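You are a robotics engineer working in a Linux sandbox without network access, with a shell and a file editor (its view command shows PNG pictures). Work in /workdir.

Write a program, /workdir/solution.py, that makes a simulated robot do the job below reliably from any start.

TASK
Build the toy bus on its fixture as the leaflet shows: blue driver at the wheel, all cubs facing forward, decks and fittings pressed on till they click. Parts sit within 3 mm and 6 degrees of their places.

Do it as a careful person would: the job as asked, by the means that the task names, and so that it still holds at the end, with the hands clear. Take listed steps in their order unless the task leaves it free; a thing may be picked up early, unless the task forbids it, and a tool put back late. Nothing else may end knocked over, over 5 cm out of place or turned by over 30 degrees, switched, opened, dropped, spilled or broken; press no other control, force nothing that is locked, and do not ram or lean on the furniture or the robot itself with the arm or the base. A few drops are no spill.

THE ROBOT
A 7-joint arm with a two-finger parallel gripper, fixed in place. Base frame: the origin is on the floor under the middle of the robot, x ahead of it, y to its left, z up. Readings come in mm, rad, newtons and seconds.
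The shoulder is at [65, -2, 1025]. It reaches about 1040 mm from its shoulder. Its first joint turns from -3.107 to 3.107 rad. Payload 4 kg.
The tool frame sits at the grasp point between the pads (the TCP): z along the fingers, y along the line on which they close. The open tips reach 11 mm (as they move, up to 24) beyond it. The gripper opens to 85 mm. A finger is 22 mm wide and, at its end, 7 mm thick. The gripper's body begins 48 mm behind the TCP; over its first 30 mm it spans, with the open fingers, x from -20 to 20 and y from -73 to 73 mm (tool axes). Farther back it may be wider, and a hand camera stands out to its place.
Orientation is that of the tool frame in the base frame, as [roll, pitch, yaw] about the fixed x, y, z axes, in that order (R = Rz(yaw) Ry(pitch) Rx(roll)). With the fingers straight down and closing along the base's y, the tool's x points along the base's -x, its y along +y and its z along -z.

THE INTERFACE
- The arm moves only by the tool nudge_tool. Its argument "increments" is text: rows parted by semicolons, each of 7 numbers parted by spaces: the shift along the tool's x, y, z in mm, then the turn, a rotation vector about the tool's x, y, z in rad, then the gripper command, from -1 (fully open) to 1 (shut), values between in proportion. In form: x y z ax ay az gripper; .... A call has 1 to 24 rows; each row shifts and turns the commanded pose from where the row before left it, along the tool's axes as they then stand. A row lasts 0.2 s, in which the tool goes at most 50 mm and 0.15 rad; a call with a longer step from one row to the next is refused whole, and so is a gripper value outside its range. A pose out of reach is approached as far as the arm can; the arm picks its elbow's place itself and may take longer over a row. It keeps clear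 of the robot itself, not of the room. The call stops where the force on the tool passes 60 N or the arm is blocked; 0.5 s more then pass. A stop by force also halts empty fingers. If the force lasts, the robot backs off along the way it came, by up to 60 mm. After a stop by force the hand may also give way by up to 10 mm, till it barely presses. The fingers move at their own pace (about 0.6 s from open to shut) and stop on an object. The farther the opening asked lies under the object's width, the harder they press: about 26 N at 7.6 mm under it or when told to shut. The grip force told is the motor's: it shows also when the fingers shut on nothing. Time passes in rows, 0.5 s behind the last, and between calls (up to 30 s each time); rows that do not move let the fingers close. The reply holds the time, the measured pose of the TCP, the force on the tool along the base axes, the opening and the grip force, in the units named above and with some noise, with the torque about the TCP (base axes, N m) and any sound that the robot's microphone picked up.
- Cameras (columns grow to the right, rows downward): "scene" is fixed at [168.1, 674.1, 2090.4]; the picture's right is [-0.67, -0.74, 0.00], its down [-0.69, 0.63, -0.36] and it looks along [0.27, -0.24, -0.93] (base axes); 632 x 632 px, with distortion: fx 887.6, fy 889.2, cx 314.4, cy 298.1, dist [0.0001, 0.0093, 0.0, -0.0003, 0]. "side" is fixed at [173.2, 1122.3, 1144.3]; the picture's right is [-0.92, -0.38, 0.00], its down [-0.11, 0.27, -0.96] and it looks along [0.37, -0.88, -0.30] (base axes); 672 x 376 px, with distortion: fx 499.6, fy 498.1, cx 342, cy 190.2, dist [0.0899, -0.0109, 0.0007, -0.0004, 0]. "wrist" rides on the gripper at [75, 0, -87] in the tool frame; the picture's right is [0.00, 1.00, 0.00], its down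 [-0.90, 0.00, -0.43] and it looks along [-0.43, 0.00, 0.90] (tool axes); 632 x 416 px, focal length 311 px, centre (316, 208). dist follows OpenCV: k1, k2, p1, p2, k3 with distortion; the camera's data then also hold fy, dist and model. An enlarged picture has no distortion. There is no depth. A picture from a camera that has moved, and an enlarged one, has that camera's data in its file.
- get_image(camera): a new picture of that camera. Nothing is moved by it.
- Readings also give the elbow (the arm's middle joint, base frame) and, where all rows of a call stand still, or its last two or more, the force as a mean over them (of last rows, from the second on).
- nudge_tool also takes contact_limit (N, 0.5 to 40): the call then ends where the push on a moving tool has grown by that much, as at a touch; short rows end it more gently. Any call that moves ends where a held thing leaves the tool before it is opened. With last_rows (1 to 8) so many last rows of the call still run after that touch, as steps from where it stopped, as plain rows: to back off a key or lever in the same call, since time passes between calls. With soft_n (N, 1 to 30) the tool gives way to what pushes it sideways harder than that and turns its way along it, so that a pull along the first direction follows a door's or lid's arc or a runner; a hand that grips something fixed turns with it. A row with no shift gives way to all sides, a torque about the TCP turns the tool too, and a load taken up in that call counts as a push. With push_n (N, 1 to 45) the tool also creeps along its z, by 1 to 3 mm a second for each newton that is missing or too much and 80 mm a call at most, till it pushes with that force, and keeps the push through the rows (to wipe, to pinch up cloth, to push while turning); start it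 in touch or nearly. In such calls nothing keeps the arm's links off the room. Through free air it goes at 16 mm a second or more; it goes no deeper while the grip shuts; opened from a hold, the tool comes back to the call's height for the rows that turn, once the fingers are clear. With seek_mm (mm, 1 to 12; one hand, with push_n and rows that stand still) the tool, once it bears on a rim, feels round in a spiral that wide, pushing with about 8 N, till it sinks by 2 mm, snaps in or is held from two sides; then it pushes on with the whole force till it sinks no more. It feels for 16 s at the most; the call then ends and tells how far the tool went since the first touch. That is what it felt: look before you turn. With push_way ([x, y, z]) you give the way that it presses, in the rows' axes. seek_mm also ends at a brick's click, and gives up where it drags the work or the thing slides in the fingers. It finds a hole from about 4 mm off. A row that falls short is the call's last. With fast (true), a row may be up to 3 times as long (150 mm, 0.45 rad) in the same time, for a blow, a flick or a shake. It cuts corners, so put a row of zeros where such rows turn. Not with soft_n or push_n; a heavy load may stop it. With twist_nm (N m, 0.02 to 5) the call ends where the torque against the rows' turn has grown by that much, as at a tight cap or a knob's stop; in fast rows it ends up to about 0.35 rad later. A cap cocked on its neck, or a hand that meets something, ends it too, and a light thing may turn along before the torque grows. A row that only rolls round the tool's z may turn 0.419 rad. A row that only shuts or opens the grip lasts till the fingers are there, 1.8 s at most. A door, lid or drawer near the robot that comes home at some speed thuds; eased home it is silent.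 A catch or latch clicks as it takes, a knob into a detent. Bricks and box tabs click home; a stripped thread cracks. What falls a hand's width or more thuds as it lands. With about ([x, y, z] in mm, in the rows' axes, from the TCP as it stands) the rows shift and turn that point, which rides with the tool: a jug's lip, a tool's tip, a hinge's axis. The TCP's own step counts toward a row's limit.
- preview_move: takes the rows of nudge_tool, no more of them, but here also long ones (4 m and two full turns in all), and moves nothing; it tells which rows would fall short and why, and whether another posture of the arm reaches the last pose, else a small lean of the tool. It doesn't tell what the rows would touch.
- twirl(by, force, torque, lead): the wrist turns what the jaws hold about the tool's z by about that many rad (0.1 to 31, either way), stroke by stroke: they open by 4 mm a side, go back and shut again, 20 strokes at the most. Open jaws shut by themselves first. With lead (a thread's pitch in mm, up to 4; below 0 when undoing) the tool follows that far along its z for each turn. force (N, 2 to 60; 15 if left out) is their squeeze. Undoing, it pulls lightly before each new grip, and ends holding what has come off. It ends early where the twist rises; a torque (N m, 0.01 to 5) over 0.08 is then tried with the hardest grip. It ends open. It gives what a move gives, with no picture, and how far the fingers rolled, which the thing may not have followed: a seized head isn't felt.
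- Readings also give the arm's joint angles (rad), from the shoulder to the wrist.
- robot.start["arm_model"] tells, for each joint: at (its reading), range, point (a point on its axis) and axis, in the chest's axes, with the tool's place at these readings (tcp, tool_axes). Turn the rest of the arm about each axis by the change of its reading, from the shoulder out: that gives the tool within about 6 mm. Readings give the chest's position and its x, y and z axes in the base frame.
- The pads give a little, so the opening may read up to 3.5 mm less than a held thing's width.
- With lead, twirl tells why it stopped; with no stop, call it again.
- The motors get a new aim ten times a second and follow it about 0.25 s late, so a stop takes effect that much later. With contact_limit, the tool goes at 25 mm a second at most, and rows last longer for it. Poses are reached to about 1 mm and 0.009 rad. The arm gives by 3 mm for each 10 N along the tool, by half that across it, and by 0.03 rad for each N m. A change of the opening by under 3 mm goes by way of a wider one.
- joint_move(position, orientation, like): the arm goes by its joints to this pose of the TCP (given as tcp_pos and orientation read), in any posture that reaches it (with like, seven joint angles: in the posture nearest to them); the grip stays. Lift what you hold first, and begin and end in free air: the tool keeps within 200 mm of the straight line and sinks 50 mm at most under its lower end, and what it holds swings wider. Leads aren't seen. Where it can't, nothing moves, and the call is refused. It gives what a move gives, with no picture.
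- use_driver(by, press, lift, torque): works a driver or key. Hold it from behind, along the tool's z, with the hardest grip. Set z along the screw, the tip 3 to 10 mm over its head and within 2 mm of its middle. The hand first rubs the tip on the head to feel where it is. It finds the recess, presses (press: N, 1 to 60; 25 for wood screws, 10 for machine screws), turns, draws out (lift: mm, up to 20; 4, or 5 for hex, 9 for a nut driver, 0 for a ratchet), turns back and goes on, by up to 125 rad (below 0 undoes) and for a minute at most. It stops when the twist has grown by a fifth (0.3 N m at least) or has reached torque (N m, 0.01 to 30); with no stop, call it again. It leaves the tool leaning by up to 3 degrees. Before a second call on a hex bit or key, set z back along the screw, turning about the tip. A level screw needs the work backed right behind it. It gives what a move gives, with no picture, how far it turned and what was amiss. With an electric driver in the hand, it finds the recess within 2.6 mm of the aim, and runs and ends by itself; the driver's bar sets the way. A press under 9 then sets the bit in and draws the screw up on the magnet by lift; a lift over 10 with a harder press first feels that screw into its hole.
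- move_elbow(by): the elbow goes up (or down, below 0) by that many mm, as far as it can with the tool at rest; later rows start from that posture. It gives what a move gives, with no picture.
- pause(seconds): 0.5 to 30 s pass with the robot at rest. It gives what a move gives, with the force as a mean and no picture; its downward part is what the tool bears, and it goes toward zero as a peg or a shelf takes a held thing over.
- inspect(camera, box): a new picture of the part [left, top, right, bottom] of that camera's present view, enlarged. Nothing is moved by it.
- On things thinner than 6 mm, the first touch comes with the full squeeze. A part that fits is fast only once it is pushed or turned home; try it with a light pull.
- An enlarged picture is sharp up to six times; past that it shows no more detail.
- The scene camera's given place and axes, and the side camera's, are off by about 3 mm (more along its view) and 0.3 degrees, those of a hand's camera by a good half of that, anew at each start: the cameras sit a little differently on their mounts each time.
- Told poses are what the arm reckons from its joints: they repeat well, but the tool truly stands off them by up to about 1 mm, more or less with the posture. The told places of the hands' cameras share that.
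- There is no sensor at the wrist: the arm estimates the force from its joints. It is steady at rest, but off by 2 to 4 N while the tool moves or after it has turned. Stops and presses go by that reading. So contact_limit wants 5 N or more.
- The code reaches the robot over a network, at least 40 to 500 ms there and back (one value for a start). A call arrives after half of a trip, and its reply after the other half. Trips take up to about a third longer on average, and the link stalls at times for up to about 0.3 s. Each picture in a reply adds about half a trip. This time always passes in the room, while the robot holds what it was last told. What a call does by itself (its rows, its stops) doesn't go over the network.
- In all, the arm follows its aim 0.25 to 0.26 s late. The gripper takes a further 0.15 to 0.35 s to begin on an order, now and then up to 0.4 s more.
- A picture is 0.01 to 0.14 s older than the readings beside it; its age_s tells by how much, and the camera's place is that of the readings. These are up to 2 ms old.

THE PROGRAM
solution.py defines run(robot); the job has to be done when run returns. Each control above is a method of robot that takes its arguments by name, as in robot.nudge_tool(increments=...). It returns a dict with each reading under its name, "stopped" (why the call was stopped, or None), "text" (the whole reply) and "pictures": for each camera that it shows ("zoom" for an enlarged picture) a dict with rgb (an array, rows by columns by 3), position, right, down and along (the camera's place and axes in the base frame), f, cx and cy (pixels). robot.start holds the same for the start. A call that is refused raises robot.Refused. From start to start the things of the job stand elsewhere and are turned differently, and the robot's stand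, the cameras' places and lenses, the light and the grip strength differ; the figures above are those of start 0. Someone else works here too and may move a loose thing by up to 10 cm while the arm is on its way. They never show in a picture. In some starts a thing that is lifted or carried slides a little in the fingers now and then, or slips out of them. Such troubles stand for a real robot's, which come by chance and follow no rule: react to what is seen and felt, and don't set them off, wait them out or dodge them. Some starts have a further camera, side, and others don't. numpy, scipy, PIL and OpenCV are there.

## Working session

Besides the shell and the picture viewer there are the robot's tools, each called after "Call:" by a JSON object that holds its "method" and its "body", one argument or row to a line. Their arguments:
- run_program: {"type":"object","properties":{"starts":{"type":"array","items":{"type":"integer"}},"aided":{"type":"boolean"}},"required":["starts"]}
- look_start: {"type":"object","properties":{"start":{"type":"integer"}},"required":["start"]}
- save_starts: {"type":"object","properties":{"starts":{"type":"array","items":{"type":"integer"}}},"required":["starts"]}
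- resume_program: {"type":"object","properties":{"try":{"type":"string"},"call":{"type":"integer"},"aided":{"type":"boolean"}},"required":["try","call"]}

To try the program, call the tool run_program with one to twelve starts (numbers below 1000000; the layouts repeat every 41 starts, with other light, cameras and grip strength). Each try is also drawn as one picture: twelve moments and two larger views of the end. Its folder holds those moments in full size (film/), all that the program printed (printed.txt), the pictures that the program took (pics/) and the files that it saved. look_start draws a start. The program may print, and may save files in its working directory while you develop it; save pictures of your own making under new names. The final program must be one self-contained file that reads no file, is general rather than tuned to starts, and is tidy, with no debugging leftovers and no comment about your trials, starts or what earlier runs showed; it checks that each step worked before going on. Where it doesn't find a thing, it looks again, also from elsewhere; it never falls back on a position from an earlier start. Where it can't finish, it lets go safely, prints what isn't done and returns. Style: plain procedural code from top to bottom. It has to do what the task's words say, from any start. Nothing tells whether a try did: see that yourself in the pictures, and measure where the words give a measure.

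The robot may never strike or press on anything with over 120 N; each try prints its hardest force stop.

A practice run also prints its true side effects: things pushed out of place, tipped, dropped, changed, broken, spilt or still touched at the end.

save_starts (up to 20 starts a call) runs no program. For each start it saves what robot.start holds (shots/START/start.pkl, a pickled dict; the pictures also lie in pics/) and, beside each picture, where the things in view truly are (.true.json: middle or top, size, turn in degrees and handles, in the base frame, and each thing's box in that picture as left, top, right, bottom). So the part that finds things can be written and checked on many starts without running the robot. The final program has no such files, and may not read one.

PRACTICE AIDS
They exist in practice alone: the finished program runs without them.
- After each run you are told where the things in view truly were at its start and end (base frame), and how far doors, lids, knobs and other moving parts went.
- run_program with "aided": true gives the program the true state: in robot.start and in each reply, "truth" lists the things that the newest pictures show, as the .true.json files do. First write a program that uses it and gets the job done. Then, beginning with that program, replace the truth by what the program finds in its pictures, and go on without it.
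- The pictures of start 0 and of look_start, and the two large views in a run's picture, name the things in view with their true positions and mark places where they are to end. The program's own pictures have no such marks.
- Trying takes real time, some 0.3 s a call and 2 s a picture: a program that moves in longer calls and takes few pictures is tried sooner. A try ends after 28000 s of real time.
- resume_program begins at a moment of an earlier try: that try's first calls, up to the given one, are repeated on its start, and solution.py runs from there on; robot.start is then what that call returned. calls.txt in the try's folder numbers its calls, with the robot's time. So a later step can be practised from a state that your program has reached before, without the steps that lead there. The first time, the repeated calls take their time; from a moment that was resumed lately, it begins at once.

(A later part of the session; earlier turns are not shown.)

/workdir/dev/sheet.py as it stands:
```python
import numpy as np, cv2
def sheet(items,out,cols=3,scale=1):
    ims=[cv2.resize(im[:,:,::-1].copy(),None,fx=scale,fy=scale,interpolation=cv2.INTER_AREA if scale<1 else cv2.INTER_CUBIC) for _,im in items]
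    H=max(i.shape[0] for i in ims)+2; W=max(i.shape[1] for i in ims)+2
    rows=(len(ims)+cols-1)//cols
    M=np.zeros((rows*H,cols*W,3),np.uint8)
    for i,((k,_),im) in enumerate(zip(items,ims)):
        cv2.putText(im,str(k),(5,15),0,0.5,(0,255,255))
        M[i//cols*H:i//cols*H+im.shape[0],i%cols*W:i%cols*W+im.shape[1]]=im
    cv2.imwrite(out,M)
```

Call:
{"method": "run_program", "body": {
  "starts": [10,11,12,13,14,15,16,17,18,19],
  "aided": true
}}

```text
start 10: the program ran to its end; ended at 23 s after 20 calls; force stops 0; side effects: none; picture: runs/008_start10/film.png
truly, at the start (base frame, mm): bus chassis middle [316.0, 460.0, 750.0], turned 57.0 degrees; ballast weight middle [262.0, 287.0, 746.0], turned -149.0 degrees; wheel set middle [365.0, -14.0, 763.0], turned -90.0 degrees; wheel set middle [365.0, -76.0, 763.0], turned -90.0 degrees; windscreen middle [497.0, -16.0, 755.0], turned 154.0 degrees; blue driver cub middle [526.0, 233.0, 761.0], turned 57.0 degrees; green passenger cub middle [564.0, 137.0, 761.0], turned 57.0 degrees; green passenger cub middle [612.0, 213.0, 761.0], turned -97.0 degrees; orange passenger cub middle [599.0, 27.0, 761.0], turned -180.0 degrees; orange passenger cub middle [478.0, -84.0, 761.0], turned 58.0 degrees; orange passenger cub middle [625.0, -81.0, 761.0], turned -81.0 degrees; lower deck middle [443.0, 413.0, 759.0], turned -94.0 degrees; steering wheel middle [333.0, 234.0, 748.0], turned 102.0 degrees; deck pillar middle [374.0, 153.0, 765.0], turned -1.0 degrees; deck pillar middle [422.0, -135.0, 765.0], turned -149.0 degrees; deck pillar middle [445.0, 36.0, 765.0], turned 166.0 degrees
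truly, at the end (base frame, mm): bus chassis middle [316.0, 460.0, 750.0], turned 57.0 degrees; ballast weight middle [262.0, 287.0, 746.0], turned -149.0 degrees; wheel set middle [365.0, -14.0, 763.0], turned -90.0 degrees; wheel set middle [365.0, -76.0, 763.0], turned -90.0 degrees; windscreen middle [497.0, -16.0, 755.0], turned 154.0 degrees; blue driver cub middle [526.0, 233.0, 761.0], turned 57.0 degrees; green passenger cub middle [564.0, 137.0, 761.0], turned 57.0 degrees; green passenger cub middle [612.0, 213.0, 761.0], turned -97.0 degrees; orange passenger cub middle [599.0, 27.0, 761.0], turned -180.0 degrees; orange passenger cub middle [478.0, -84.0, 761.0], turned 58.0 degrees; orange passenger cub middle [625.0, -81.0, 761.0], turned -81.0 degrees; lower deck middle [443.0, 413.0, 759.0], turned -94.0 degrees; steering wheel middle [333.0, 234.0, 748.0], turned 102.0 degrees; deck pillar middle [374.0, 153.0, 765.0], turned -1.0 degrees; deck pillar middle [422.0, -135.0, 765.0], turned -149.0 degrees; deck pillar middle [445.0, 36.0, 765.0], turned 166.0 degrees

start 11: the program ran to its end; ended at 24 s after 20 calls; force stops 0; side effects: none; picture: runs/008_start11/film.png
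truly, at the start (base frame, mm): bus chassis middle [461.0, 387.0, 750.0], turned 107.0 degrees; ballast weight middle [525.0, 517.0, 746.0], turned -125.0 degrees; wheel set middle [515.0, -14.0, 763.0], turned -90.0 degrees; wheel set middle [515.0, -76.0, 763.0], turned -90.0 degrees; windscreen middle [718.0, 358.0, 755.0], turned -11.0 degrees; blue driver cub middle [749.0, 302.0, 761.0], turned 8.0 degrees; green passenger cub middle [664.0, 189.0, 761.0], turned 8.0 degrees; green passenger cub middle [679.0, 104.0, 761.0], turned 97.0 degrees; orange passenger cub middle [521.0, 95.0, 761.0], turned 133.0 degrees; orange passenger cub middle [744.0, 146.0, 761.0], turned 4.0 degrees; orange passenger cub middle [628.0, -69.0, 761.0], turned -74.0 degrees; lower deck middle [595.0, 440.0, 759.0], turned -92.0 degrees; steering wheel middle [513.0, 260.0, 748.0], turned 18.0 degrees; deck pillar middle [448.0, -129.0, 765.0], turned -79.0 degrees; deck pillar middle [391.0, 32.0, 765.0], turned 173.0 degrees; deck pillar middle [664.0, 238.0, 765.0], turned 155.0 degrees
truly, at the end (base frame, mm): bus chassis middle [461.0, 387.0, 750.0], turned 107.0 degrees; ballast weight middle [525.0, 517.0, 746.0], turned -125.0 degrees; wheel set middle [515.0, -14.0, 763.0], turned -90.0 degrees; wheel set middle [515.0, -76.0, 763.0], turned -90.0 degrees; windscreen middle [718.0, 358.0, 755.0], turned -11.0 degrees; blue driver cub middle [749.0, 302.0, 761.0], turned 8.0 degrees; green passenger cub middle [664.0, 189.0, 761.0], turned 8.0 degrees; green passenger cub middle [679.0, 104.0, 761.0], turned 97.0 degrees; orange passenger cub middle [521.0, 95.0, 761.0], turned 133.0 degrees; orange passenger cub middle [744.0, 146.0, 761.0], turned 4.0 degrees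; orange passenger cub middle [628.0, -69.0, 761.0], turned -74.0 degrees; lower deck middle [595.0, 440.0, 759.0], turned -92.0 degrees; steering wheel middle [513.0, 260.0, 748.0], turned 18.0 degrees; deck pillar middle [448.0, -129.0, 765.0], turned -79.0 degrees; deck pillar middle [391.0, 32.0, 765.0], turned 173.0 degrees; deck pillar middle [664.0, 238.0, 765.0], turned 155.0 degrees

start 12: the program ran to its end; ended at 20 s after 20 calls; force stops 0; side effects: none; picture: runs/008_start12/film.png
truly, at the start (base frame, mm): bus chassis middle [427.0, 541.0, 750.0], turned 76.0 degrees; ballast weight middle [452.0, 301.0, 746.0], turned -52.0 degrees; wheel set middle [515.0, 86.0, 763.0], turned -90.0 degrees; wheel set middle [515.0, 24.0, 763.0], turned -90.0 degrees; windscreen middle [656.0, 559.0, 755.0], turned 166.0 degrees; blue driver cub middle [694.0, 287.0, 761.0], turned 64.0 degrees; green passenger cub middle [738.0, 378.0, 761.0], turned -45.0 degrees; green passenger cub middle [745.0, 208.0, 761.0], turned -150.0 degrees; orange passenger cub middle [692.0, 214.0, 761.0], turned 26.0 degrees; orange passenger cub middle [701.0, 99.0, 761.0], turned 29.0 degrees; orange passenger cub middle [782.0, -36.0, 761.0], turned -105.0 degrees; lower deck middle [587.0, 557.0, 759.0], turned 84.0 degrees; steering wheel middle [509.0, 340.0, 748.0], turned 91.0 degrees; deck pillar middle [728.0, 39.0, 765.0], turned 81.0 degrees; deck pillar middle [632.0, -47.0, 765.0], turned 108.0 degrees; deck pillar middle [651.0, 135.0, 765.0], turned 74.0 degrees
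truly, at the end (base frame, mm): bus chassis middle [427.0, 541.0, 750.0], turned 76.0 degrees; ballast weight middle [452.0, 301.0, 746.0], turned -52.0 degrees; wheel set middle [515.0, 86.0, 763.0], turned -90.0 degrees; wheel set middle [515.0, 24.0, 763.0], turned -90.0 degrees; windscreen middle [656.0, 559.0, 755.0], turned 166.0 degrees; blue driver cub middle [694.0, 287.0, 761.0], turned 64.0 degrees; green passenger cub middle [738.0, 378.0, 761.0], turned -45.0 degrees; green passenger cub middle [745.0, 208.0, 761.0], turned -150.0 degrees; orange passenger cub middle [692.0, 214.0, 761.0], turned 26.0 degrees; orange passenger cub middle [701.0, 99.0, 761.0], turned 29.0 degrees; orange passenger cub middle [782.0, -36.0, 761.0], turned -105.0 degrees; lower deck middle [587.0, 557.0, 759.0], turned 84.0 degrees; steering wheel middle [509.0, 340.0, 748.0], turned 91.0 degrees; deck pillar middle [728.0, 39.0, 765.0], turned 81.0 degrees; deck pillar middle [632.0, -47.0, 765.0], turned 108.0 degrees; deck pillar middle [651.0, 135.0, 765.0], turned 74.0 degrees

start 13: the program ran to its end; ended at 22 s after 20 calls; force stops 0; side effects: none; picture: runs/008_start13/film.png
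truly, at the start (base frame, mm): bus chassis middle [406.0, 661.0, 750.0], turned 128.0 degrees; ballast weight middle [667.0, 474.0, 746.0], turned 154.0 degrees; wheel set middle [465.0, 136.0, 763.0], turned -90.0 degrees; wheel set middle [465.0, 74.0, 763.0], turned -90.0 degrees; windscreen middle [369.0, 512.0, 755.0], turned -50.0 degrees; blue driver cub middle [702.0, 413.0, 761.0], turned 69.0 degrees; green passenger cub middle [636.0, 382.0, 761.0], turned -174.0 degrees; green passenger cub middle [713.0, 261.0, 761.0], turned -9.0 degrees; orange passenger cub middle [648.0, 188.0, 761.0], turned 156.0 degrees; orange passenger cub middle [710.0, 146.0, 761.0], turned 10.0 degrees; orange passenger cub middle [740.0, 60.0, 761.0], turned -16.0 degrees; lower deck middle [557.0, 560.0, 759.0], turned -97.0 degrees; steering wheel middle [402.0, 340.0, 748.0], turned -125.0 degrees; deck pillar middle [622.0, 331.0, 765.0], turned 104.0 degrees; deck pillar middle [604.0, 125.0, 765.0], turned 145.0 degrees; deck pillar middle [565.0, 9.0, 765.0], turned 99.0 degrees
truly, at the end (base frame, mm): bus chassis middle [406.0, 661.0, 750.0], turned 128.0 degrees; ballast weight middle [667.0, 474.0, 746.0], turned 154.0 degrees; wheel set middle [465.0, 136.0, 763.0], turned -90.0 degrees; wheel set middle [465.0, 74.0, 763.0], turned -90.0 degrees; windscreen middle [369.0, 512.0, 755.0], turned -50.0 degrees; blue driver cub middle [702.0, 413.0, 761.0], turned 69.0 degrees; green passenger cub middle [636.0, 382.0, 761.0], turned -174.0 degrees; green passenger cub middle [713.0, 261.0, 761.0], turned -9.0 degrees; orange passenger cub middle [648.0, 188.0, 761.0], turned 156.0 degrees; orange passenger cub middle [710.0, 146.0, 761.0], turned 10.0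 degrees; orange passenger cub middle [740.0, 60.0, 761.0], turned -16.0 degrees; lower deck middle [557.0, 560.0, 759.0], turned -97.0 degrees; steering wheel middle [402.0, 340.0, 748.0], turned -125.0 degrees; deck pillar middle [622.0, 331.0, 765.0], turned 104.0 degrees; deck pillar middle [604.0, 125.0, 765.0], turned 145.0 degrees; deck pillar middle [565.0, 9.0, 765.0], turned 99.0 degrees

start 14: the program ran to its end; ended at 26 s after 20 calls; force stops 0; side effects: none; picture: runs/008_start14/film.png
truly, at the start (base frame, mm): bus chassis middle [480.0, 188.0, 750.0], turned 91.0 degrees; ballast weight middle [769.0, 279.0, 746.0], turned 65.0 degrees; wheel set middle [565.0, -14.0, 763.0], turned -90.0 degrees; wheel set middle [565.0, -76.0, 763.0], turned -90.0 degrees; windscreen middle [681.0, 360.0, 755.0], turned 35.0 degrees; blue driver cub middle [733.0, 208.0, 761.0], turned 137.0 degrees; green passenger cub middle [818.0, 245.0, 761.0], turned 81.0 degrees; green passenger cub middle [717.0, 152.0, 761.0], turned -118.0 degrees; orange passenger cub middle [718.0, 3.0, 761.0], turned -38.0 degrees; orange passenger cub middle [776.0, 75.0, 761.0], turned -10.0 degrees; orange passenger cub middle [820.0, 51.0, 761.0], turned -72.0 degrees; lower deck middle [605.0, 455.0, 759.0], turned -22.0 degrees; steering wheel middle [556.0, 150.0, 748.0], turned -93.0 degrees; deck pillar middle [757.0, -112.0, 765.0], turned 33.0 degrees; deck pillar middle [566.0, 99.0, 765.0], turned -149.0 degrees; deck pillar middle [615.0, 69.0, 765.0], turned 85.0 degrees
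truly, at the end (base frame, mm): bus chassis middle [480.0, 188.0, 750.0], turned 91.0 degrees; ballast weight middle [769.0, 279.0, 746.0], turned 65.0 degrees; wheel set middle [565.0, -14.0, 763.0], turned -90.0 degrees; wheel set middle [565.0, -76.0, 763.0], turned -90.0 degrees; windscreen middle [681.0, 360.0, 755.0], turned 35.0 degrees; blue driver cub middle [733.0, 208.0, 761.0], turned 137.0 degrees; green passenger cub middle [818.0, 245.0, 761.0], turned 81.0 degrees; green passenger cub middle [717.0, 152.0, 761.0], turned -118.0 degrees; orange passenger cub middle [718.0, 3.0, 761.0], turned -38.0 degrees; orange passenger cub middle [776.0, 75.0, 761.0], turned -10.0 degrees; orange passenger cub middle [820.0, 51.0, 761.0], turned -72.0 degrees; lower deck middle [605.0, 455.0, 759.0], turned -22.0 degrees; steering wheel middle [556.0, 150.0, 748.0], turned -93.0 degrees; deck pillar middle [757.0, -112.0, 765.0], turned 33.0 degrees; deck pillar middle [566.0, 99.0, 765.0], turned -149.0 degrees; deck pillar middle [615.0, 69.0, 765.0], turned 85.0 degrees

start 15: the program ran to its end; ended at 25 s after 20 calls; force stops 0; side effects: none; picture: runs/008_start15/film.png
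truly, at the start (base frame, mm): bus chassis middle [416.0, 598.0, 750.0], turned -49.0 degrees; ballast weight middle [624.0, 317.0, 746.0], turned -57.0 degrees; wheel set middle [465.0, 86.0, 763.0], turned -90.0 degrees; wheel set middle [465.0, 24.0, 763.0], turned -90.0 degrees; windscreen middle [624.0, 435.0, 755.0], turned 83.0 degrees; blue driver cub middle [709.0, 424.0, 761.0], turned 53.0 degrees; green passenger cub middle [655.0, 399.0, 761.0], turned 14.0 degrees; green passenger cub middle [622.0, 247.0, 761.0], turned 116.0 degrees; orange passenger cub middle [613.0, 194.0, 761.0], turned -58.0 degrees; orange passenger cub middle [518.0, 164.0, 761.0], turned 52.0 degrees; orange passenger cub middle [698.0, 121.0, 761.0], turned -59.0 degrees; lower deck middle [541.0, 525.0, 759.0], turned -88.0 degrees; steering wheel middle [476.0, 369.0, 748.0], turned 23.0 degrees; deck pillar middle [696.0, 359.0, 765.0], turned -17.0 degrees; deck pillar middle [413.0, 186.0, 765.0], turned -16.0 degrees; deck pillar middle [609.0, 79.0, 765.0], turned -80.0 degrees
truly, at the end (base frame, mm): bus chassis middle [416.0, 598.0, 750.0], turned -49.0 degrees; ballast weight middle [624.0, 317.0, 746.0], turned -57.0 degrees; wheel set middle [465.0, 86.0, 763.0], turned -90.0 degrees; wheel set middle [465.0, 24.0, 763.0], turned -90.0 degrees; windscreen middle [624.0, 435.0, 755.0], turned 83.0 degrees; blue driver cub middle [709.0, 424.0, 761.0], turned 53.0 degrees; green passenger cub middle [655.0, 399.0, 761.0], turned 14.0 degrees; green passenger cub middle [622.0, 247.0, 761.0], turned 116.0 degrees; orange passenger cub middle [613.0, 194.0, 761.0], turned -58.0 degrees; orange passenger cub middle [518.0, 164.0, 761.0], turned 52.0 degrees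; orange passenger cub middle [698.0, 121.0, 761.0], turned -59.0 degrees; lower deck middle [541.0, 525.0, 759.0], turned -88.0 degrees; steering wheel middle [476.0, 369.0, 748.0], turned 23.0 degrees; deck pillar middle [696.0, 359.0, 765.0], turned -17.0 degrees; deck pillar middle [413.0, 186.0, 765.0], turned -16.0 degrees; deck pillar middle [609.0, 79.0, 765.0], turned -80.0 degrees

start 16: the program ran to its end; ended at 22 s after 20 calls; force stops 0; side effects: none; picture: runs/008_start16/film.png
truly, at the start (base frame, mm): bus chassis middle [495.0, 559.0, 750.0], turned 137.0 degrees; ballast weight middle [560.0, 172.0, 746.0], turned 72.0 degrees; wheel set middle [565.0, 36.0, 763.0], turned -90.0 degrees; wheel set middle [565.0, -26.0, 763.0], turned -90.0 degrees; windscreen middle [462.0, 267.0, 755.0], turned -75.0 degrees; blue driver cub middle [800.0, 249.0, 761.0], turned -108.0 degrees; green passenger cub middle [714.0, 244.0, 761.0], turned 18.0 degrees; green passenger cub middle [755.0, 152.0, 761.0], turned -147.0 degrees; orange passenger cub middle [624.0, 113.0, 761.0], turned -34.0 degrees; orange passenger cub middle [725.0, -3.0, 761.0], turned -109.0 degrees; orange passenger cub middle [883.0, -49.0, 761.0], turned 95.0 degrees; lower deck middle [643.0, 554.0, 759.0], turned 104.0 degrees; steering wheel middle [540.0, 251.0, 748.0], turned 179.0 degrees; deck pillar middle [761.0, -103.0, 765.0], turned -173.0 degrees; deck pillar middle [806.0, -88.0, 765.0], turned -101.0 degrees; deck pillar middle [725.0, 85.0, 765.0], turned 52.0 degrees
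truly, at the end (base frame, mm): bus chassis middle [495.0, 559.0, 750.0], turned 137.0 degrees; ballast weight middle [560.0, 172.0, 746.0], turned 72.0 degrees; wheel set middle [565.0, 36.0, 763.0], turned -90.0 degrees; wheel set middle [565.0, -26.0, 763.0], turned -90.0 degrees; windscreen middle [462.0, 267.0, 755.0], turned -75.0 degrees; blue driver cub middle [800.0, 249.0, 761.0], turned -108.0 degrees; green passenger cub middle [714.0, 244.0, 761.0], turned 18.0 degrees; green passenger cub middle [755.0, 152.0, 761.0], turned -147.0 degrees; orange passenger cub middle [624.0, 113.0, 761.0], turned -34.0 degrees; orange passenger cub middle [725.0, -3.0, 761.0], turned -109.0 degrees; orange passenger cub middle [883.0, -49.0, 761.0], turned 95.0 degrees; lower deck middle [643.0, 554.0, 759.0], turned 104.0 degrees; steering wheel middle [540.0, 251.0, 748.0], turned 179.0 degrees; deck pillar middle [761.0, -103.0, 765.0], turned -173.0 degrees; deck pillar middle [806.0, -88.0, 765.0], turned -101.0 degrees; deck pillar middle [725.0, 85.0, 765.0], turned 52.0 degrees

start 17: the program ran to its end; ended at 22 s after 20 calls; force stops 0; side effects: none; picture: runs/008_start17/film.png
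truly, at the start (base frame, mm): bus chassis middle [498.0, 456.0, 750.0], turned 122.0 degrees; ballast weight middle [485.0, 38.0, 746.0], turned 14.0 degrees; wheel set middle [515.0, -64.0, 763.0], turned -90.0 degrees; wheel set middle [515.0, -126.0, 763.0], turned -90.0 degrees; windscreen middle [378.0, 94.0, 755.0], turned 145.0 degrees; blue driver cub middle [696.0, 159.0, 761.0], turned -175.0 degrees; green passenger cub middle [698.0, 56.0, 761.0], turned -72.0 degrees; green passenger cub middle [781.0, 36.0, 761.0], turned 89.0 degrees; orange passenger cub middle [699.0, -9.0, 761.0], turned 4.0 degrees; orange passenger cub middle [729.0, -60.0, 761.0], turned 134.0 degrees; orange passenger cub middle [834.0, -177.0, 761.0], turned -143.0 degrees; lower deck middle [613.0, 430.0, 759.0], turned -90.0 degrees; steering wheel middle [470.0, 182.0, 748.0], turned -17.0 degrees; deck pillar middle [450.0, -167.0, 765.0], turned 58.0 degrees; deck pillar middle [653.0, 21.0, 765.0], turned 146.0 degrees; deck pillar middle [666.0, -135.0, 765.0], turned -83.0 degrees
truly, at the end (base frame, mm): bus chassis middle [498.0, 456.0, 750.0], turned 122.0 degrees; ballast weight middle [485.0, 38.0, 746.0], turned 14.0 degrees; wheel set middle [515.0, -64.0, 763.0], turned -90.0 degrees; wheel set middle [515.0, -126.0, 763.0], turned -90.0 degrees; windscreen middle [378.0, 94.0, 755.0], turned 145.0 degrees; blue driver cub middle [696.0, 159.0, 761.0], turned -175.0 degrees; green passenger cub middle [698.0, 56.0, 761.0], turned -72.0 degrees; green passenger cub middle [781.0, 36.0, 761.0], turned 89.0 degrees; orange passenger cub middle [699.0, -9.0, 761.0], turned 4.0 degrees; orange passenger cub middle [729.0, -60.0, 761.0], turned 134.0 degrees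; orange passenger cub middle [834.0, -177.0, 761.0], turned -143.0 degrees; lower deck middle [613.0, 430.0, 759.0], turned -90.0 degrees; steering wheel middle [470.0, 182.0, 748.0], turned -17.0 degrees; deck pillar middle [450.0, -167.0, 765.0], turned 58.0 degrees; deck pillar middle [653.0, 21.0, 765.0], turned 146.0 degrees; deck pillar middle [666.0, -135.0, 765.0], turned -83.0 degrees

start 18: the program ran to its end; ended at 25 s after 20 calls; force stops 0; side effects: none; picture: runs/008_start18/film.png
truly, at the start (base frame, mm): bus chassis middle [408.0, 478.0, 750.0], turned 133.0 degrees; ballast weight middle [419.0, 143.0, 746.0], turned -17.0 degrees; wheel set middle [465.0, -14.0, 763.0], turned -90.0 degrees; wheel set middle [465.0, -76.0, 763.0], turned -90.0 degrees; windscreen middle [623.0, 120.0, 755.0], turned 115.0 degrees; blue driver cub middle [700.0, 290.0, 761.0], turned 74.0 degrees; green passenger cub middle [702.0, 134.0, 761.0], turned -61.0 degrees; green passenger cub middle [509.0, 56.0, 761.0], turned -25.0 degrees; orange passenger cub middle [484.0, 123.0, 761.0], turned -18.0 degrees; orange passenger cub middle [587.0, 41.0, 761.0], turned -33.0 degrees; orange passenger cub middle [618.0, -106.0, 761.0], turned 38.0 degrees; lower deck middle [561.0, 444.0, 759.0], turned -92.0 degrees; steering wheel middle [477.0, 253.0, 748.0], turned 173.0 degrees; deck pillar middle [610.0, 283.0, 765.0], turned -136.0 degrees; deck pillar middle [337.0, -135.0, 765.0], turned -23.0 degrees; deck pillar middle [341.0, 61.0, 765.0], turned 27.0 degrees
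truly, at the end (base frame, mm): bus chassis middle [408.0, 478.0, 750.0], turned 133.0 degrees; ballast weight middle [419.0, 143.0, 746.0], turned -17.0 degrees; wheel set middle [465.0, -14.0, 763.0], turned -90.0 degrees; wheel set middle [465.0, -76.0, 763.0], turned -90.0 degrees; windscreen middle [623.0, 120.0, 755.0], turned 115.0 degrees; blue driver cub middle [700.0, 290.0, 761.0], turned 74.0 degrees; green passenger cub middle [702.0, 134.0, 761.0], turned -61.0 degrees; green passenger cub middle [509.0, 56.0, 761.0], turned -25.0 degrees; orange passenger cub middle [484.0, 123.0, 761.0], turned -18.0 degrees; orange passenger cub middle [587.0, 41.0, 761.0], turned -33.0 degrees; orange passenger cub middle [618.0, -106.0, 761.0], turned 38.0 degrees; lower deck middle [561.0, 444.0, 759.0], turned -92.0 degrees; steering wheel middle [477.0, 253.0, 748.0], turned 173.0 degrees; deck pillar middle [610.0, 283.0, 765.0], turned -136.0 degrees; deck pillar middle [337.0, -135.0, 765.0], turned -23.0 degrees; deck pillar middle [341.0, 61.0, 765.0], turned 27.0 degrees

start 19: the program ran to its end; ended at 20 s after 20 calls; force stops 0; side effects: none; picture: runs/008_start19/film.png
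truly, at the start (base frame, mm): bus chassis middle [383.0, 328.0, 750.0], turned 5.0 degrees; ballast weight middle [302.0, 229.0, 746.0], turned 147.0 degrees; wheel set middle [415.0, -64.0, 763.0], turned -90.0 degrees; wheel set middle [415.0, -126.0, 763.0], turned -90.0 degrees; windscreen middle [632.0, 156.0, 755.0], turned 172.0 degrees; blue driver cub middle [595.0, 221.0, 761.0], turned 56.0 degrees; green passenger cub middle [577.0, 120.0, 761.0], turned 77.0 degrees; green passenger cub middle [531.0, 17.0, 761.0], turned -65.0 degrees; orange passenger cub middle [626.0, 13.0, 761.0], turned -94.0 degrees; orange passenger cub middle [579.0, 22.0, 761.0], turned -117.0 degrees; orange passenger cub middle [486.0, -199.0, 761.0], turned 73.0 degrees; lower deck middle [517.0, 384.0, 759.0], turned -92.0 degrees; steering wheel middle [430.0, 234.0, 748.0], turned 97.0 degrees; deck pillar middle [378.0, 190.0, 765.0], turned -79.0 degrees; deck pillar middle [476.0, 2.0, 765.0], turned 96.0 degrees; deck pillar middle [336.0, -91.0, 765.0], turned -136.0 degrees
truly, at the end (base frame, mm): bus chassis middle [383.0, 328.0, 750.0], turned 5.0 degrees; ballast weight middle [302.0, 229.0, 746.0], turned 147.0 degrees; wheel set middle [415.0, -64.0, 763.0], turned -90.0 degrees; wheel set middle [415.0, -126.0, 763.0], turned -90.0 degrees; windscreen middle [632.0, 156.0, 755.0], turned 172.0 degrees; blue driver cub middle [595.0, 221.0, 761.0], turned 56.0 degrees; green passenger cub middle [577.0, 120.0, 761.0], turned 77.0 degrees; green passenger cub middle [531.0, 17.0, 761.0], turned -65.0 degrees; orange passenger cub middle [626.0, 13.0, 761.0], turned -94.0 degrees; orange passenger cub middle [579.0, 22.0, 761.0], turned -117.0 degrees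; orange passenger cub middle [486.0, -199.0, 761.0], turned 73.0 degrees; lower deck middle [517.0, 384.0, 759.0], turned -92.0 degrees; steering wheel middle [430.0, 234.0, 748.0], turned 97.0 degrees; deck pillar middle [378.0, 190.0, 765.0], turned -79.0 degrees; deck pillar middle [476.0, 2.0, 765.0], turned 96.0 degrees; deck pillar middle [336.0, -91.0, 765.0], turned -136.0 degrees
```

```bash
cd /workdir && ls runs runs/007_start0 && du -sh runs && df -h /workdir | tail -1 && cat > dev/d0.py <<'EOF'
exec(open('/workdir/dev/k.py').read())
import glob
def load(s):
    return pickle.load(open(glob.glob(f'/workdir/runs/00[78]_start{s}/e2.pkl')[0],'rb'))
EOF
cat > dev/t.py <<'EOF'
exec(open('/workdir/dev/d0.py').read())
it=[]
for s in range(20):
    d=load(s); it.append((s,d['R','whole']['rgb']))
    print(s,d['R','whole']['position'],d['R','whole']['f'],d['R',1,1]['f'],d['R',1,1]['rgb'].shape,d['R','reply']['joint angles'],d['R','reply']['stopped'],d['start']['tcp_pos'])
sheet(it[:10],'dev/m1.png',4,0.75); sheet(it[10:],'dev/m2.png',4,0.75)
EOF
python3 dev/t.py
```

```text
runs:
002_start0
003_start0
004_start0
005_start10
006_start10
007_start0
007_start1
007_start2
007_start3
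007_start4
007_start5
007_start6
007_start7
007_start8
007_start9
008_start10
008_start11
008_start12
008_start13
008_start14
008_start15
008_start16
008_start17
008_start18
008_start19

runs/007_start0:
calls.txt
e2.pkl
film
film.png
pics
printed.txt
solution.py
878M	runs
/dev/vda        252G  2.4G   79G   3% /
0 [ 168.1  674.1 2090.4] 887.6 2646.8 (632, 632, 3) [0.148, 0.161, 1.276, 1.834, -0.157, 1.267, 0.209] None [203.1, 413.4, 1021.5]
1 [ 610.9  140.3 1790.2] 538.5 1605.5 (632, 632, 3) [0.0, 0.124, 1.089, 1.833, -0.115, 1.253, 0.159] None [359.3, 287.4, 1078.0]
2 [ 799.8  -52.9 2197.9] 887.6 2646.8 (632, 632, 3) [-0.353, 0.084, 0.672, 1.824, -0.052, 1.251, 0.077] None [558.8, -6.2, 995.3]
3 [ 149.3  225.7 1762. ] 638.9 1904.5 (632, 632, 3) [-0.557, 0.082, 0.454, 1.82, -0.033, 1.25, 0.059] None [432.5, -157.2, 1063.5]
4 [ 316.6  351.3 1854.6] 612.4 1826.2 (632, 632, 3) [-0.539, 0.079, 0.473, 1.819, -0.038, 1.251, 0.061] None [441.5, -128.8, 1068.5]
5 [ 323.4  328.5 1783.7] 624.6 1862.6 (632, 632, 3) [0.124, 0.15, 1.25, 1.831, -0.15, 1.271, 0.208] None [279.2, 365.1, 1033.1]
6 [ 698.3  312.4 2226.1] 882.1 2628.7 (632, 632, 3) [-0.648, 0.075, 0.36, 1.822, -0.03, 1.248, 0.059] None [527.1, 136.4, 993.6]
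7 [ 118.2  399.7 1748.8] 713.7 2127.8 (632, 632, 3) [-0.593, 0.08, 0.422, 1.82, -0.037, 1.251, 0.063] None [528.0, 129.6, 1079.0]
8 [ 321.4  135.4 1872.6] 716.5 2135.9 (632, 632, 3) [-0.302, 0.086, 0.73, 1.827, -0.056, 1.246, 0.084] None [431.7, -108.7, 1062.8]
9 [ 263.8  169.2 1808.5] 678.5 2022.8 (632, 632, 3) [0.134, 0.152, 1.257, 1.834, -0.147, 1.264, 0.206] None [305.8, 329.0, 1017.3]
10 [ 231.9  187.1 1777.5] 592.8 1767.3 (632, 632, 3) [0.155, 0.162, 1.293, 1.836, -0.166, 1.265, 0.225] None [260.7, 388.1, 1053.9]
11 [ 511.3  132.3 1842. ] 705.7 2104.5 (632, 632, 3) [0.058, 0.127, 1.155, 1.834, -0.122, 1.253, 0.173] None [356.3, 290.4, 1021.9]
12 [ 106.9  183.  1853.5] 754.9 2251.3 (632, 632, 3) [0.199, 0.169, 1.351, 1.841, -0.178, 1.267, 0.243] None [134.7, 421.5, 1043.2]
13 [ 276.   536.3 1840.4] 633.9 1889.6 (632, 632, 3) [0.096, 0.152, 1.222, 1.829, -0.15, 1.267, 0.211] None [340.1, 309.7, 992.8]
14 [ 383.    67.2 1869.9] 771.4 2299.7 (632, 632, 3) [-0.276, 0.094, 0.768, 1.822, -0.07, 1.253, 0.106] None [346.7, 235.5, 1064.4]
15 [ 217.4  287.3 1744.6] 617.4 1841.1 (632, 632, 3) [0.237, 0.215, 1.442, 1.838, -0.225, 1.285, 0.307] None [242.5, 453.2, 999.1]
16 [ 357.7  394.9 1808. ] 593.0 1767.8 (632, 632, 3) [-0.349, 0.089, 0.684, 1.82, -0.058, 1.257, 0.087] None [439.1, -113.3, 1080.3]
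17 [ 369.7  460.9 1819.6] 653.2 1947.4 (632, 632, 3) [-0.398, 0.086, 0.63, 1.826, -0.052, 1.248, 0.082] None [540.4, -58.6, 987.6]
18 [ 834.5   48.8 2112.2] 878.2 2617.1 (632, 632, 3) [-0.382, 0.086, 0.651, 1.826, -0.058, 1.25, 0.089] None [542.3, 249.7, 982.3]
19 [  65.2  434.5 2060.3] 887.6 2646.8 (632, 632, 3) [-0.796, 0.079, 0.204, 1.82, -0.021, 1.246, 0.044] None [448.5, 102.3, 1055.3]
```

View /workdir/dev/m1.png

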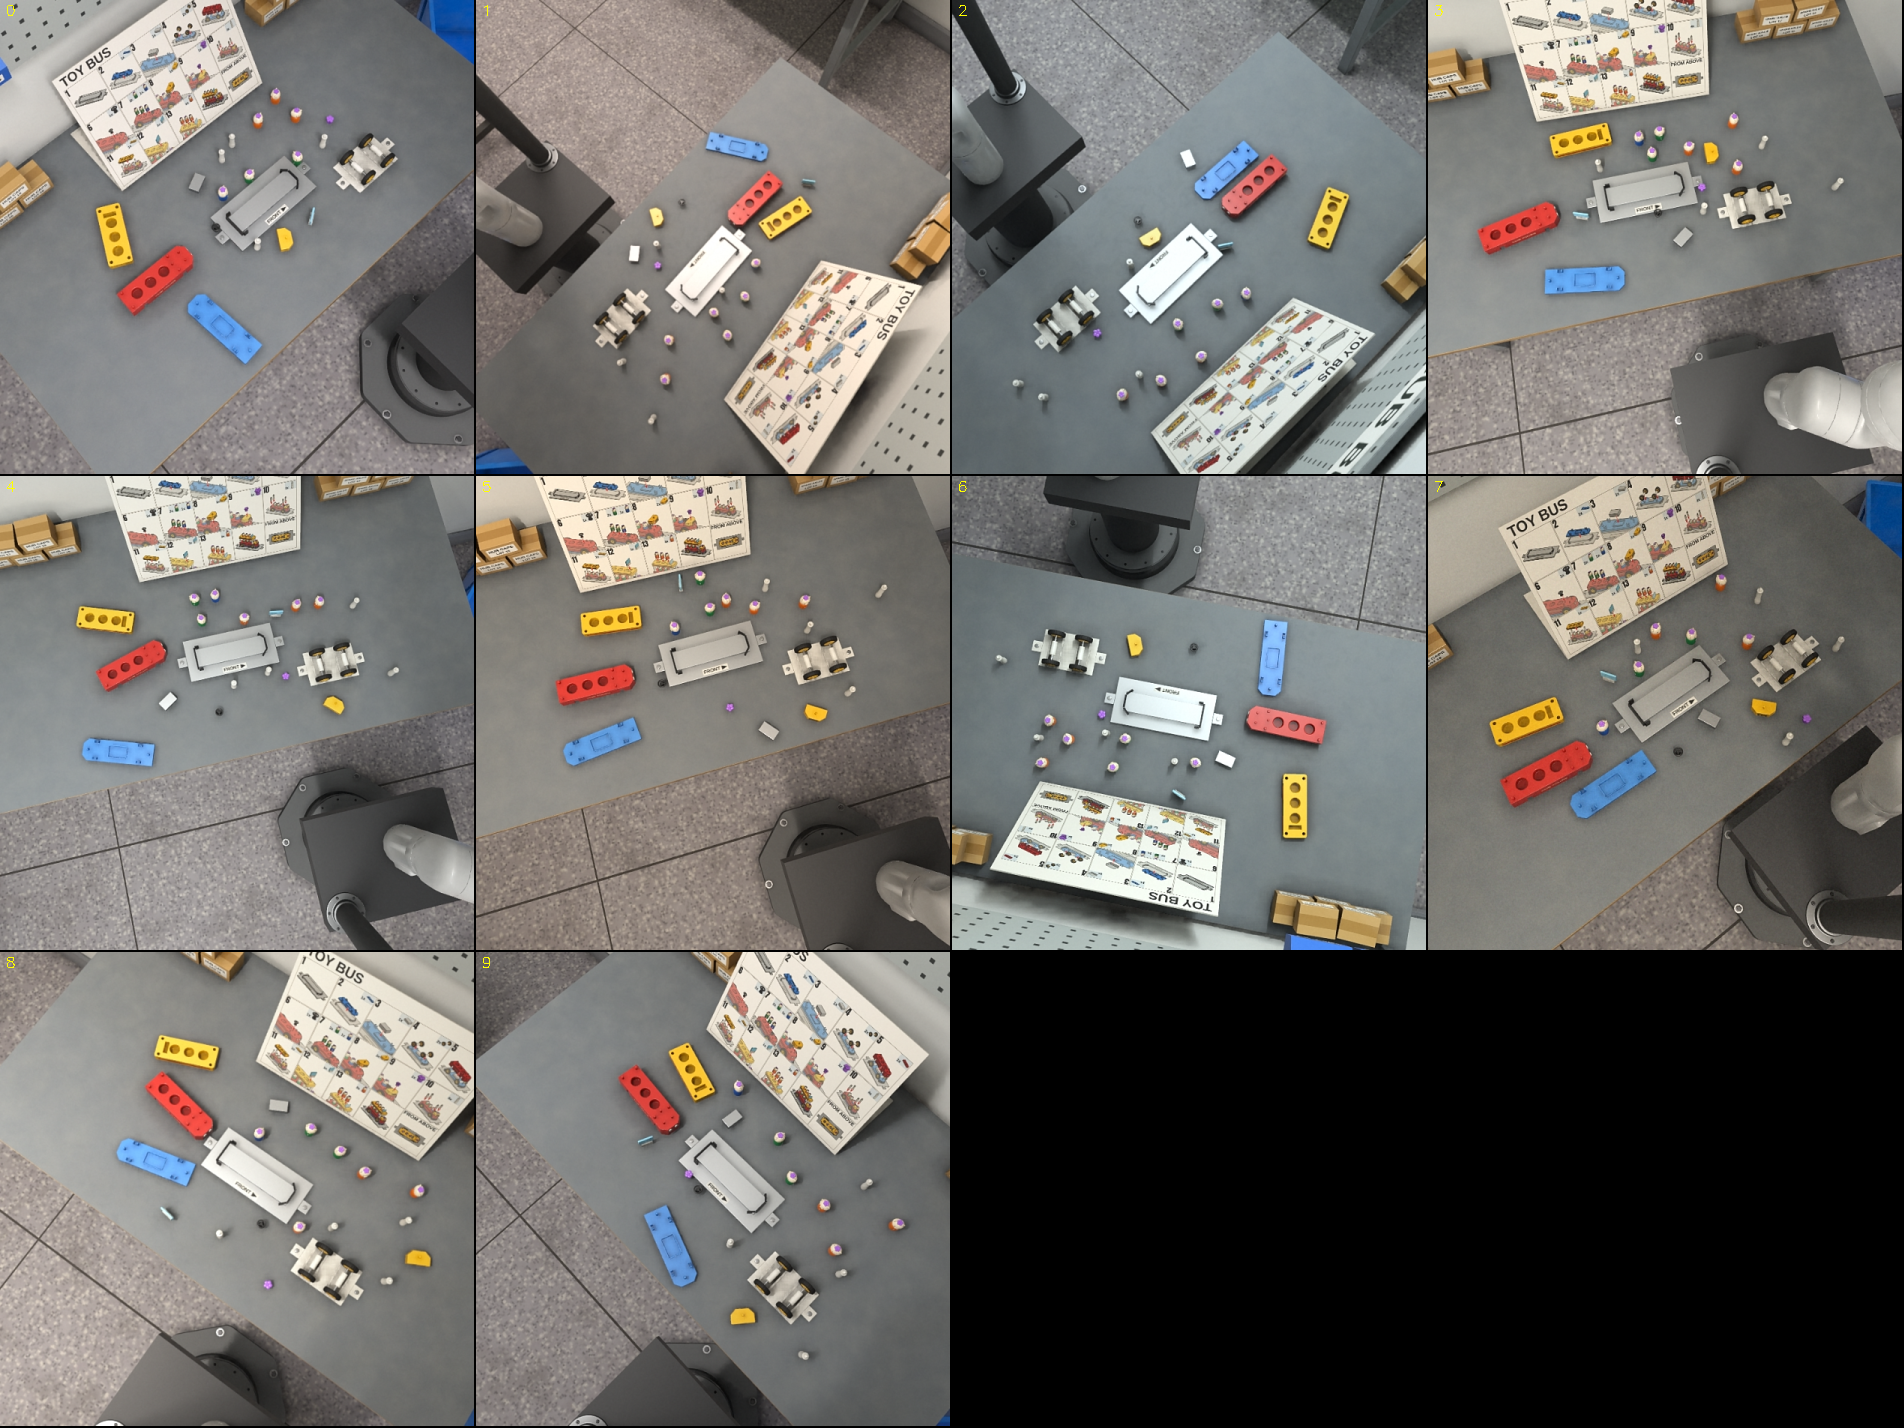

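View /workdir/dev/m2.png

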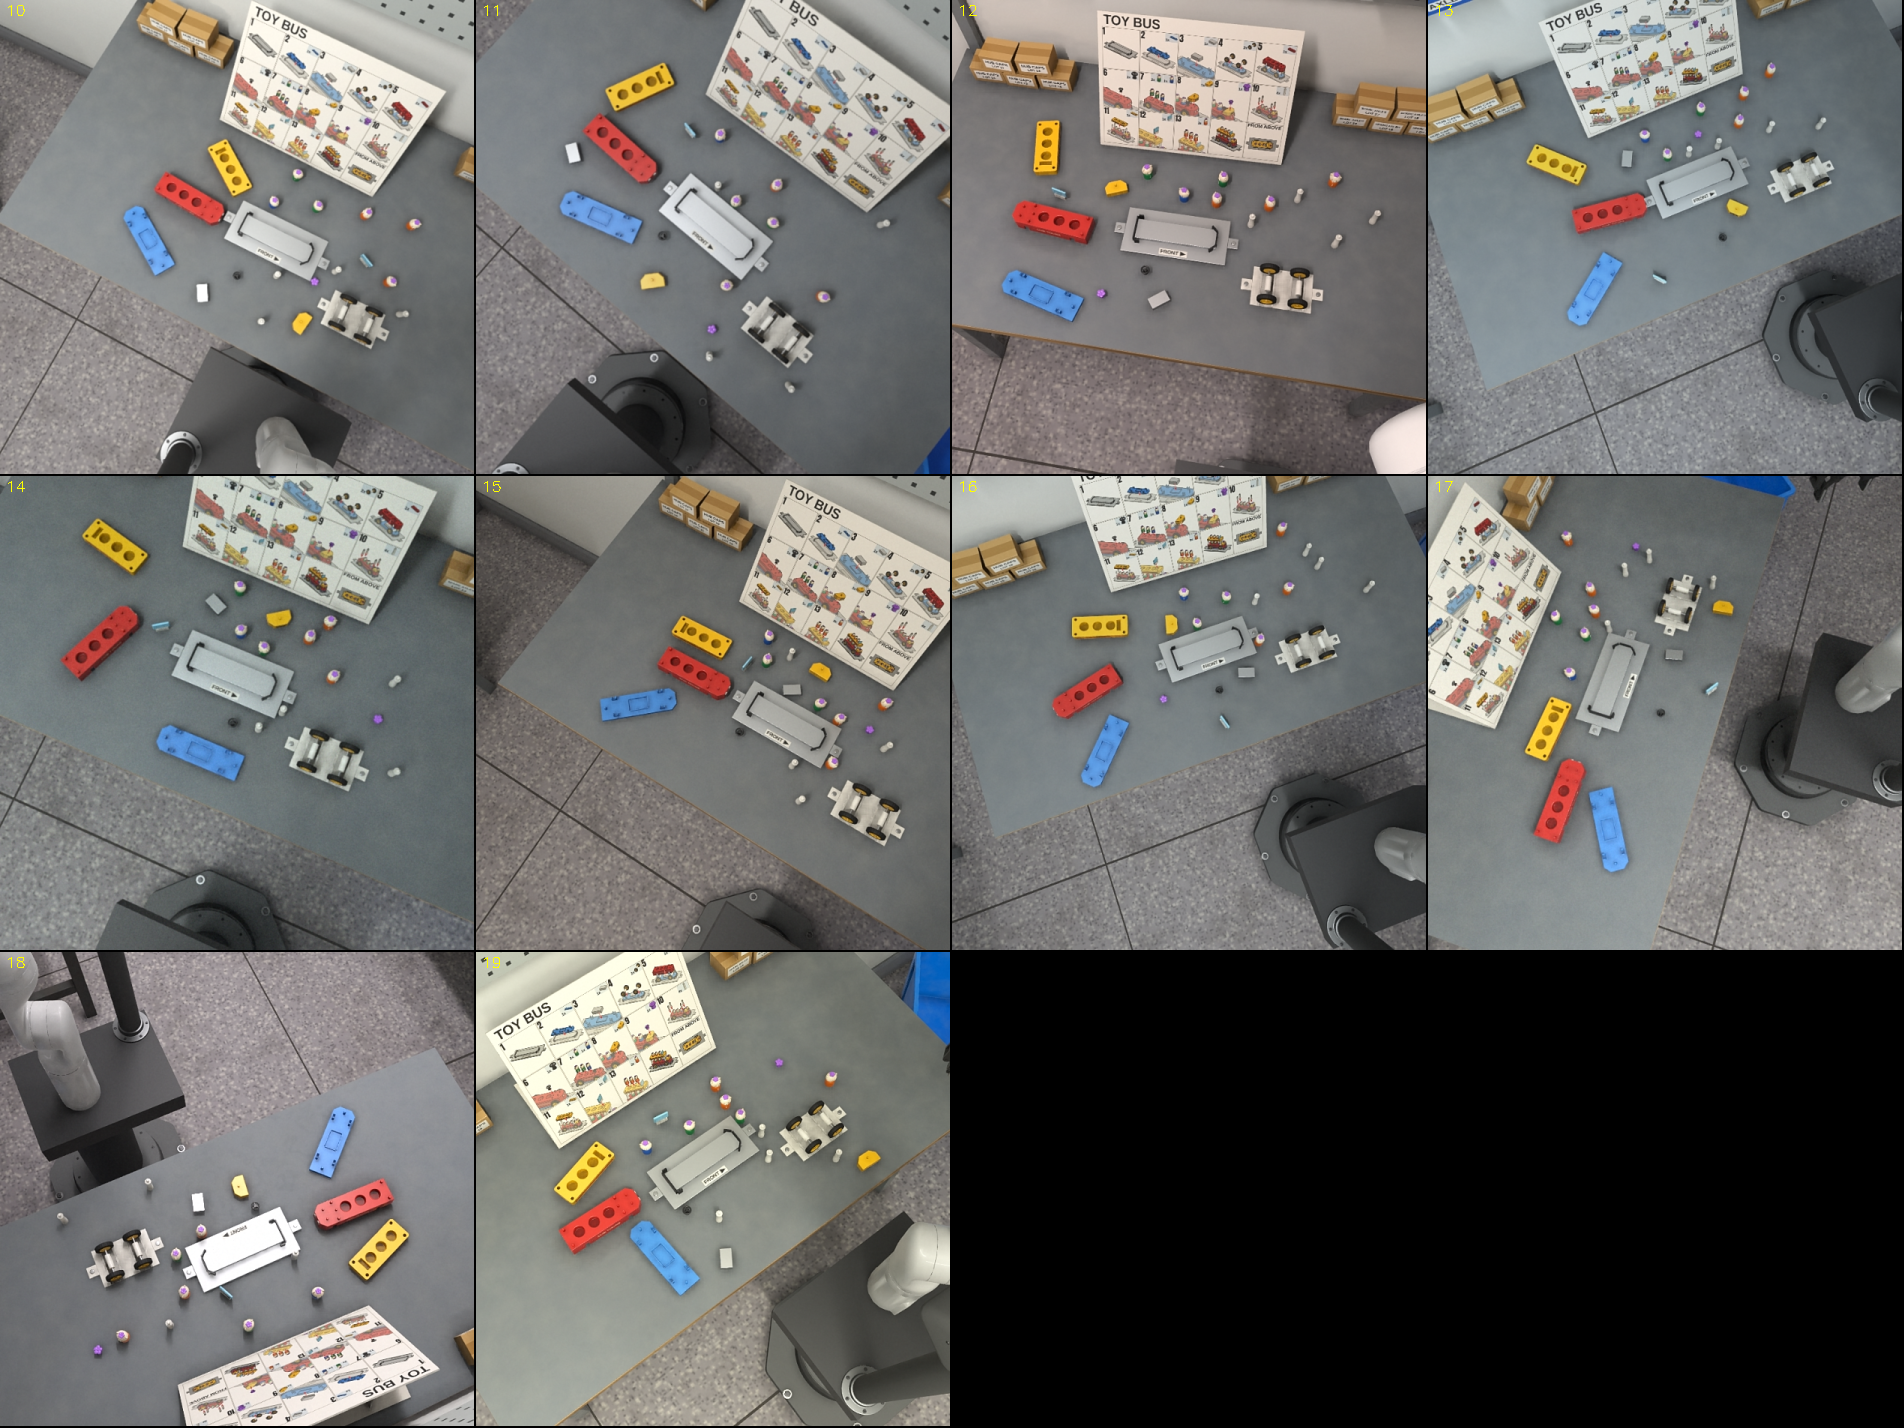

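```bash
cd /workdir && cat > dev/t.py <<'EOF'
exec(open('/workdir/dev/d0.py').read())
d=load(18)
for i in range(3):
  for j in range(3):
    p=d['R',i,j]; print(i,j,p['f'],p['cx'],p['cy'],p['position'],p['along'],p['rgb'].shape)
print(d['R','whole'].keys(), d['R','whole']['cx'],d['R','whole']['cy'],d['R','whole'].get('fy'),d['R','whole']['along'])
sheet([((i,j),d['R',i,j]['rgb']) for j in (1,2) for i in range(3)],'dev/m1.png',3,1)
EOF
python3 dev/t.py
```

```text
0 0 2619.1 937.0 887.7 [ 834.5   48.8 2112.2] [-0.3   0.14 -0.94] (632, 632, 3)
0 1 2620.2 937.4 262.6 [ 834.5   48.8 2112.2] [-0.3   0.14 -0.94] (632, 632, 3)
0 2 2619.1 937.0 -362.4 [ 834.5   48.8 2112.2] [-0.3   0.14 -0.94] (632, 632, 3)
1 0 2618.1 311.0 887.5 [ 834.5   48.8 2112.2] [-0.3   0.14 -0.94] (632, 632, 3)
1 1 2617.1 311.1 262.7 [ 834.5   48.8 2112.2] [-0.3   0.14 -0.94] (632, 632, 3)
1 2 2618.1 311.0 -362.1 [ 834.5   48.8 2112.2] [-0.3   0.14 -0.94] (632, 632, 3)
2 0 2618.1 -315.0 887.5 [ 834.5   48.8 2112.2] [-0.3   0.14 -0.94] (632, 632, 3)
2 1 2618.1 -315.0 262.7 [ 834.5   48.8 2112.2] [-0.3   0.14 -0.94] (632, 632, 3)
2 2 2618.1 -315.0 -362.1 [ 834.5   48.8 2112.2] [-0.3   0.14 -0.94] (632, 632, 3)
dict_keys(['position', 'right', 'down', 'along', 'f', 'cx', 'cy', 'fy', 'dist', 'model', 'age_s', 'rgb']) 314.4 298.1 879.8 [-0.3   0.14 -0.94]
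```

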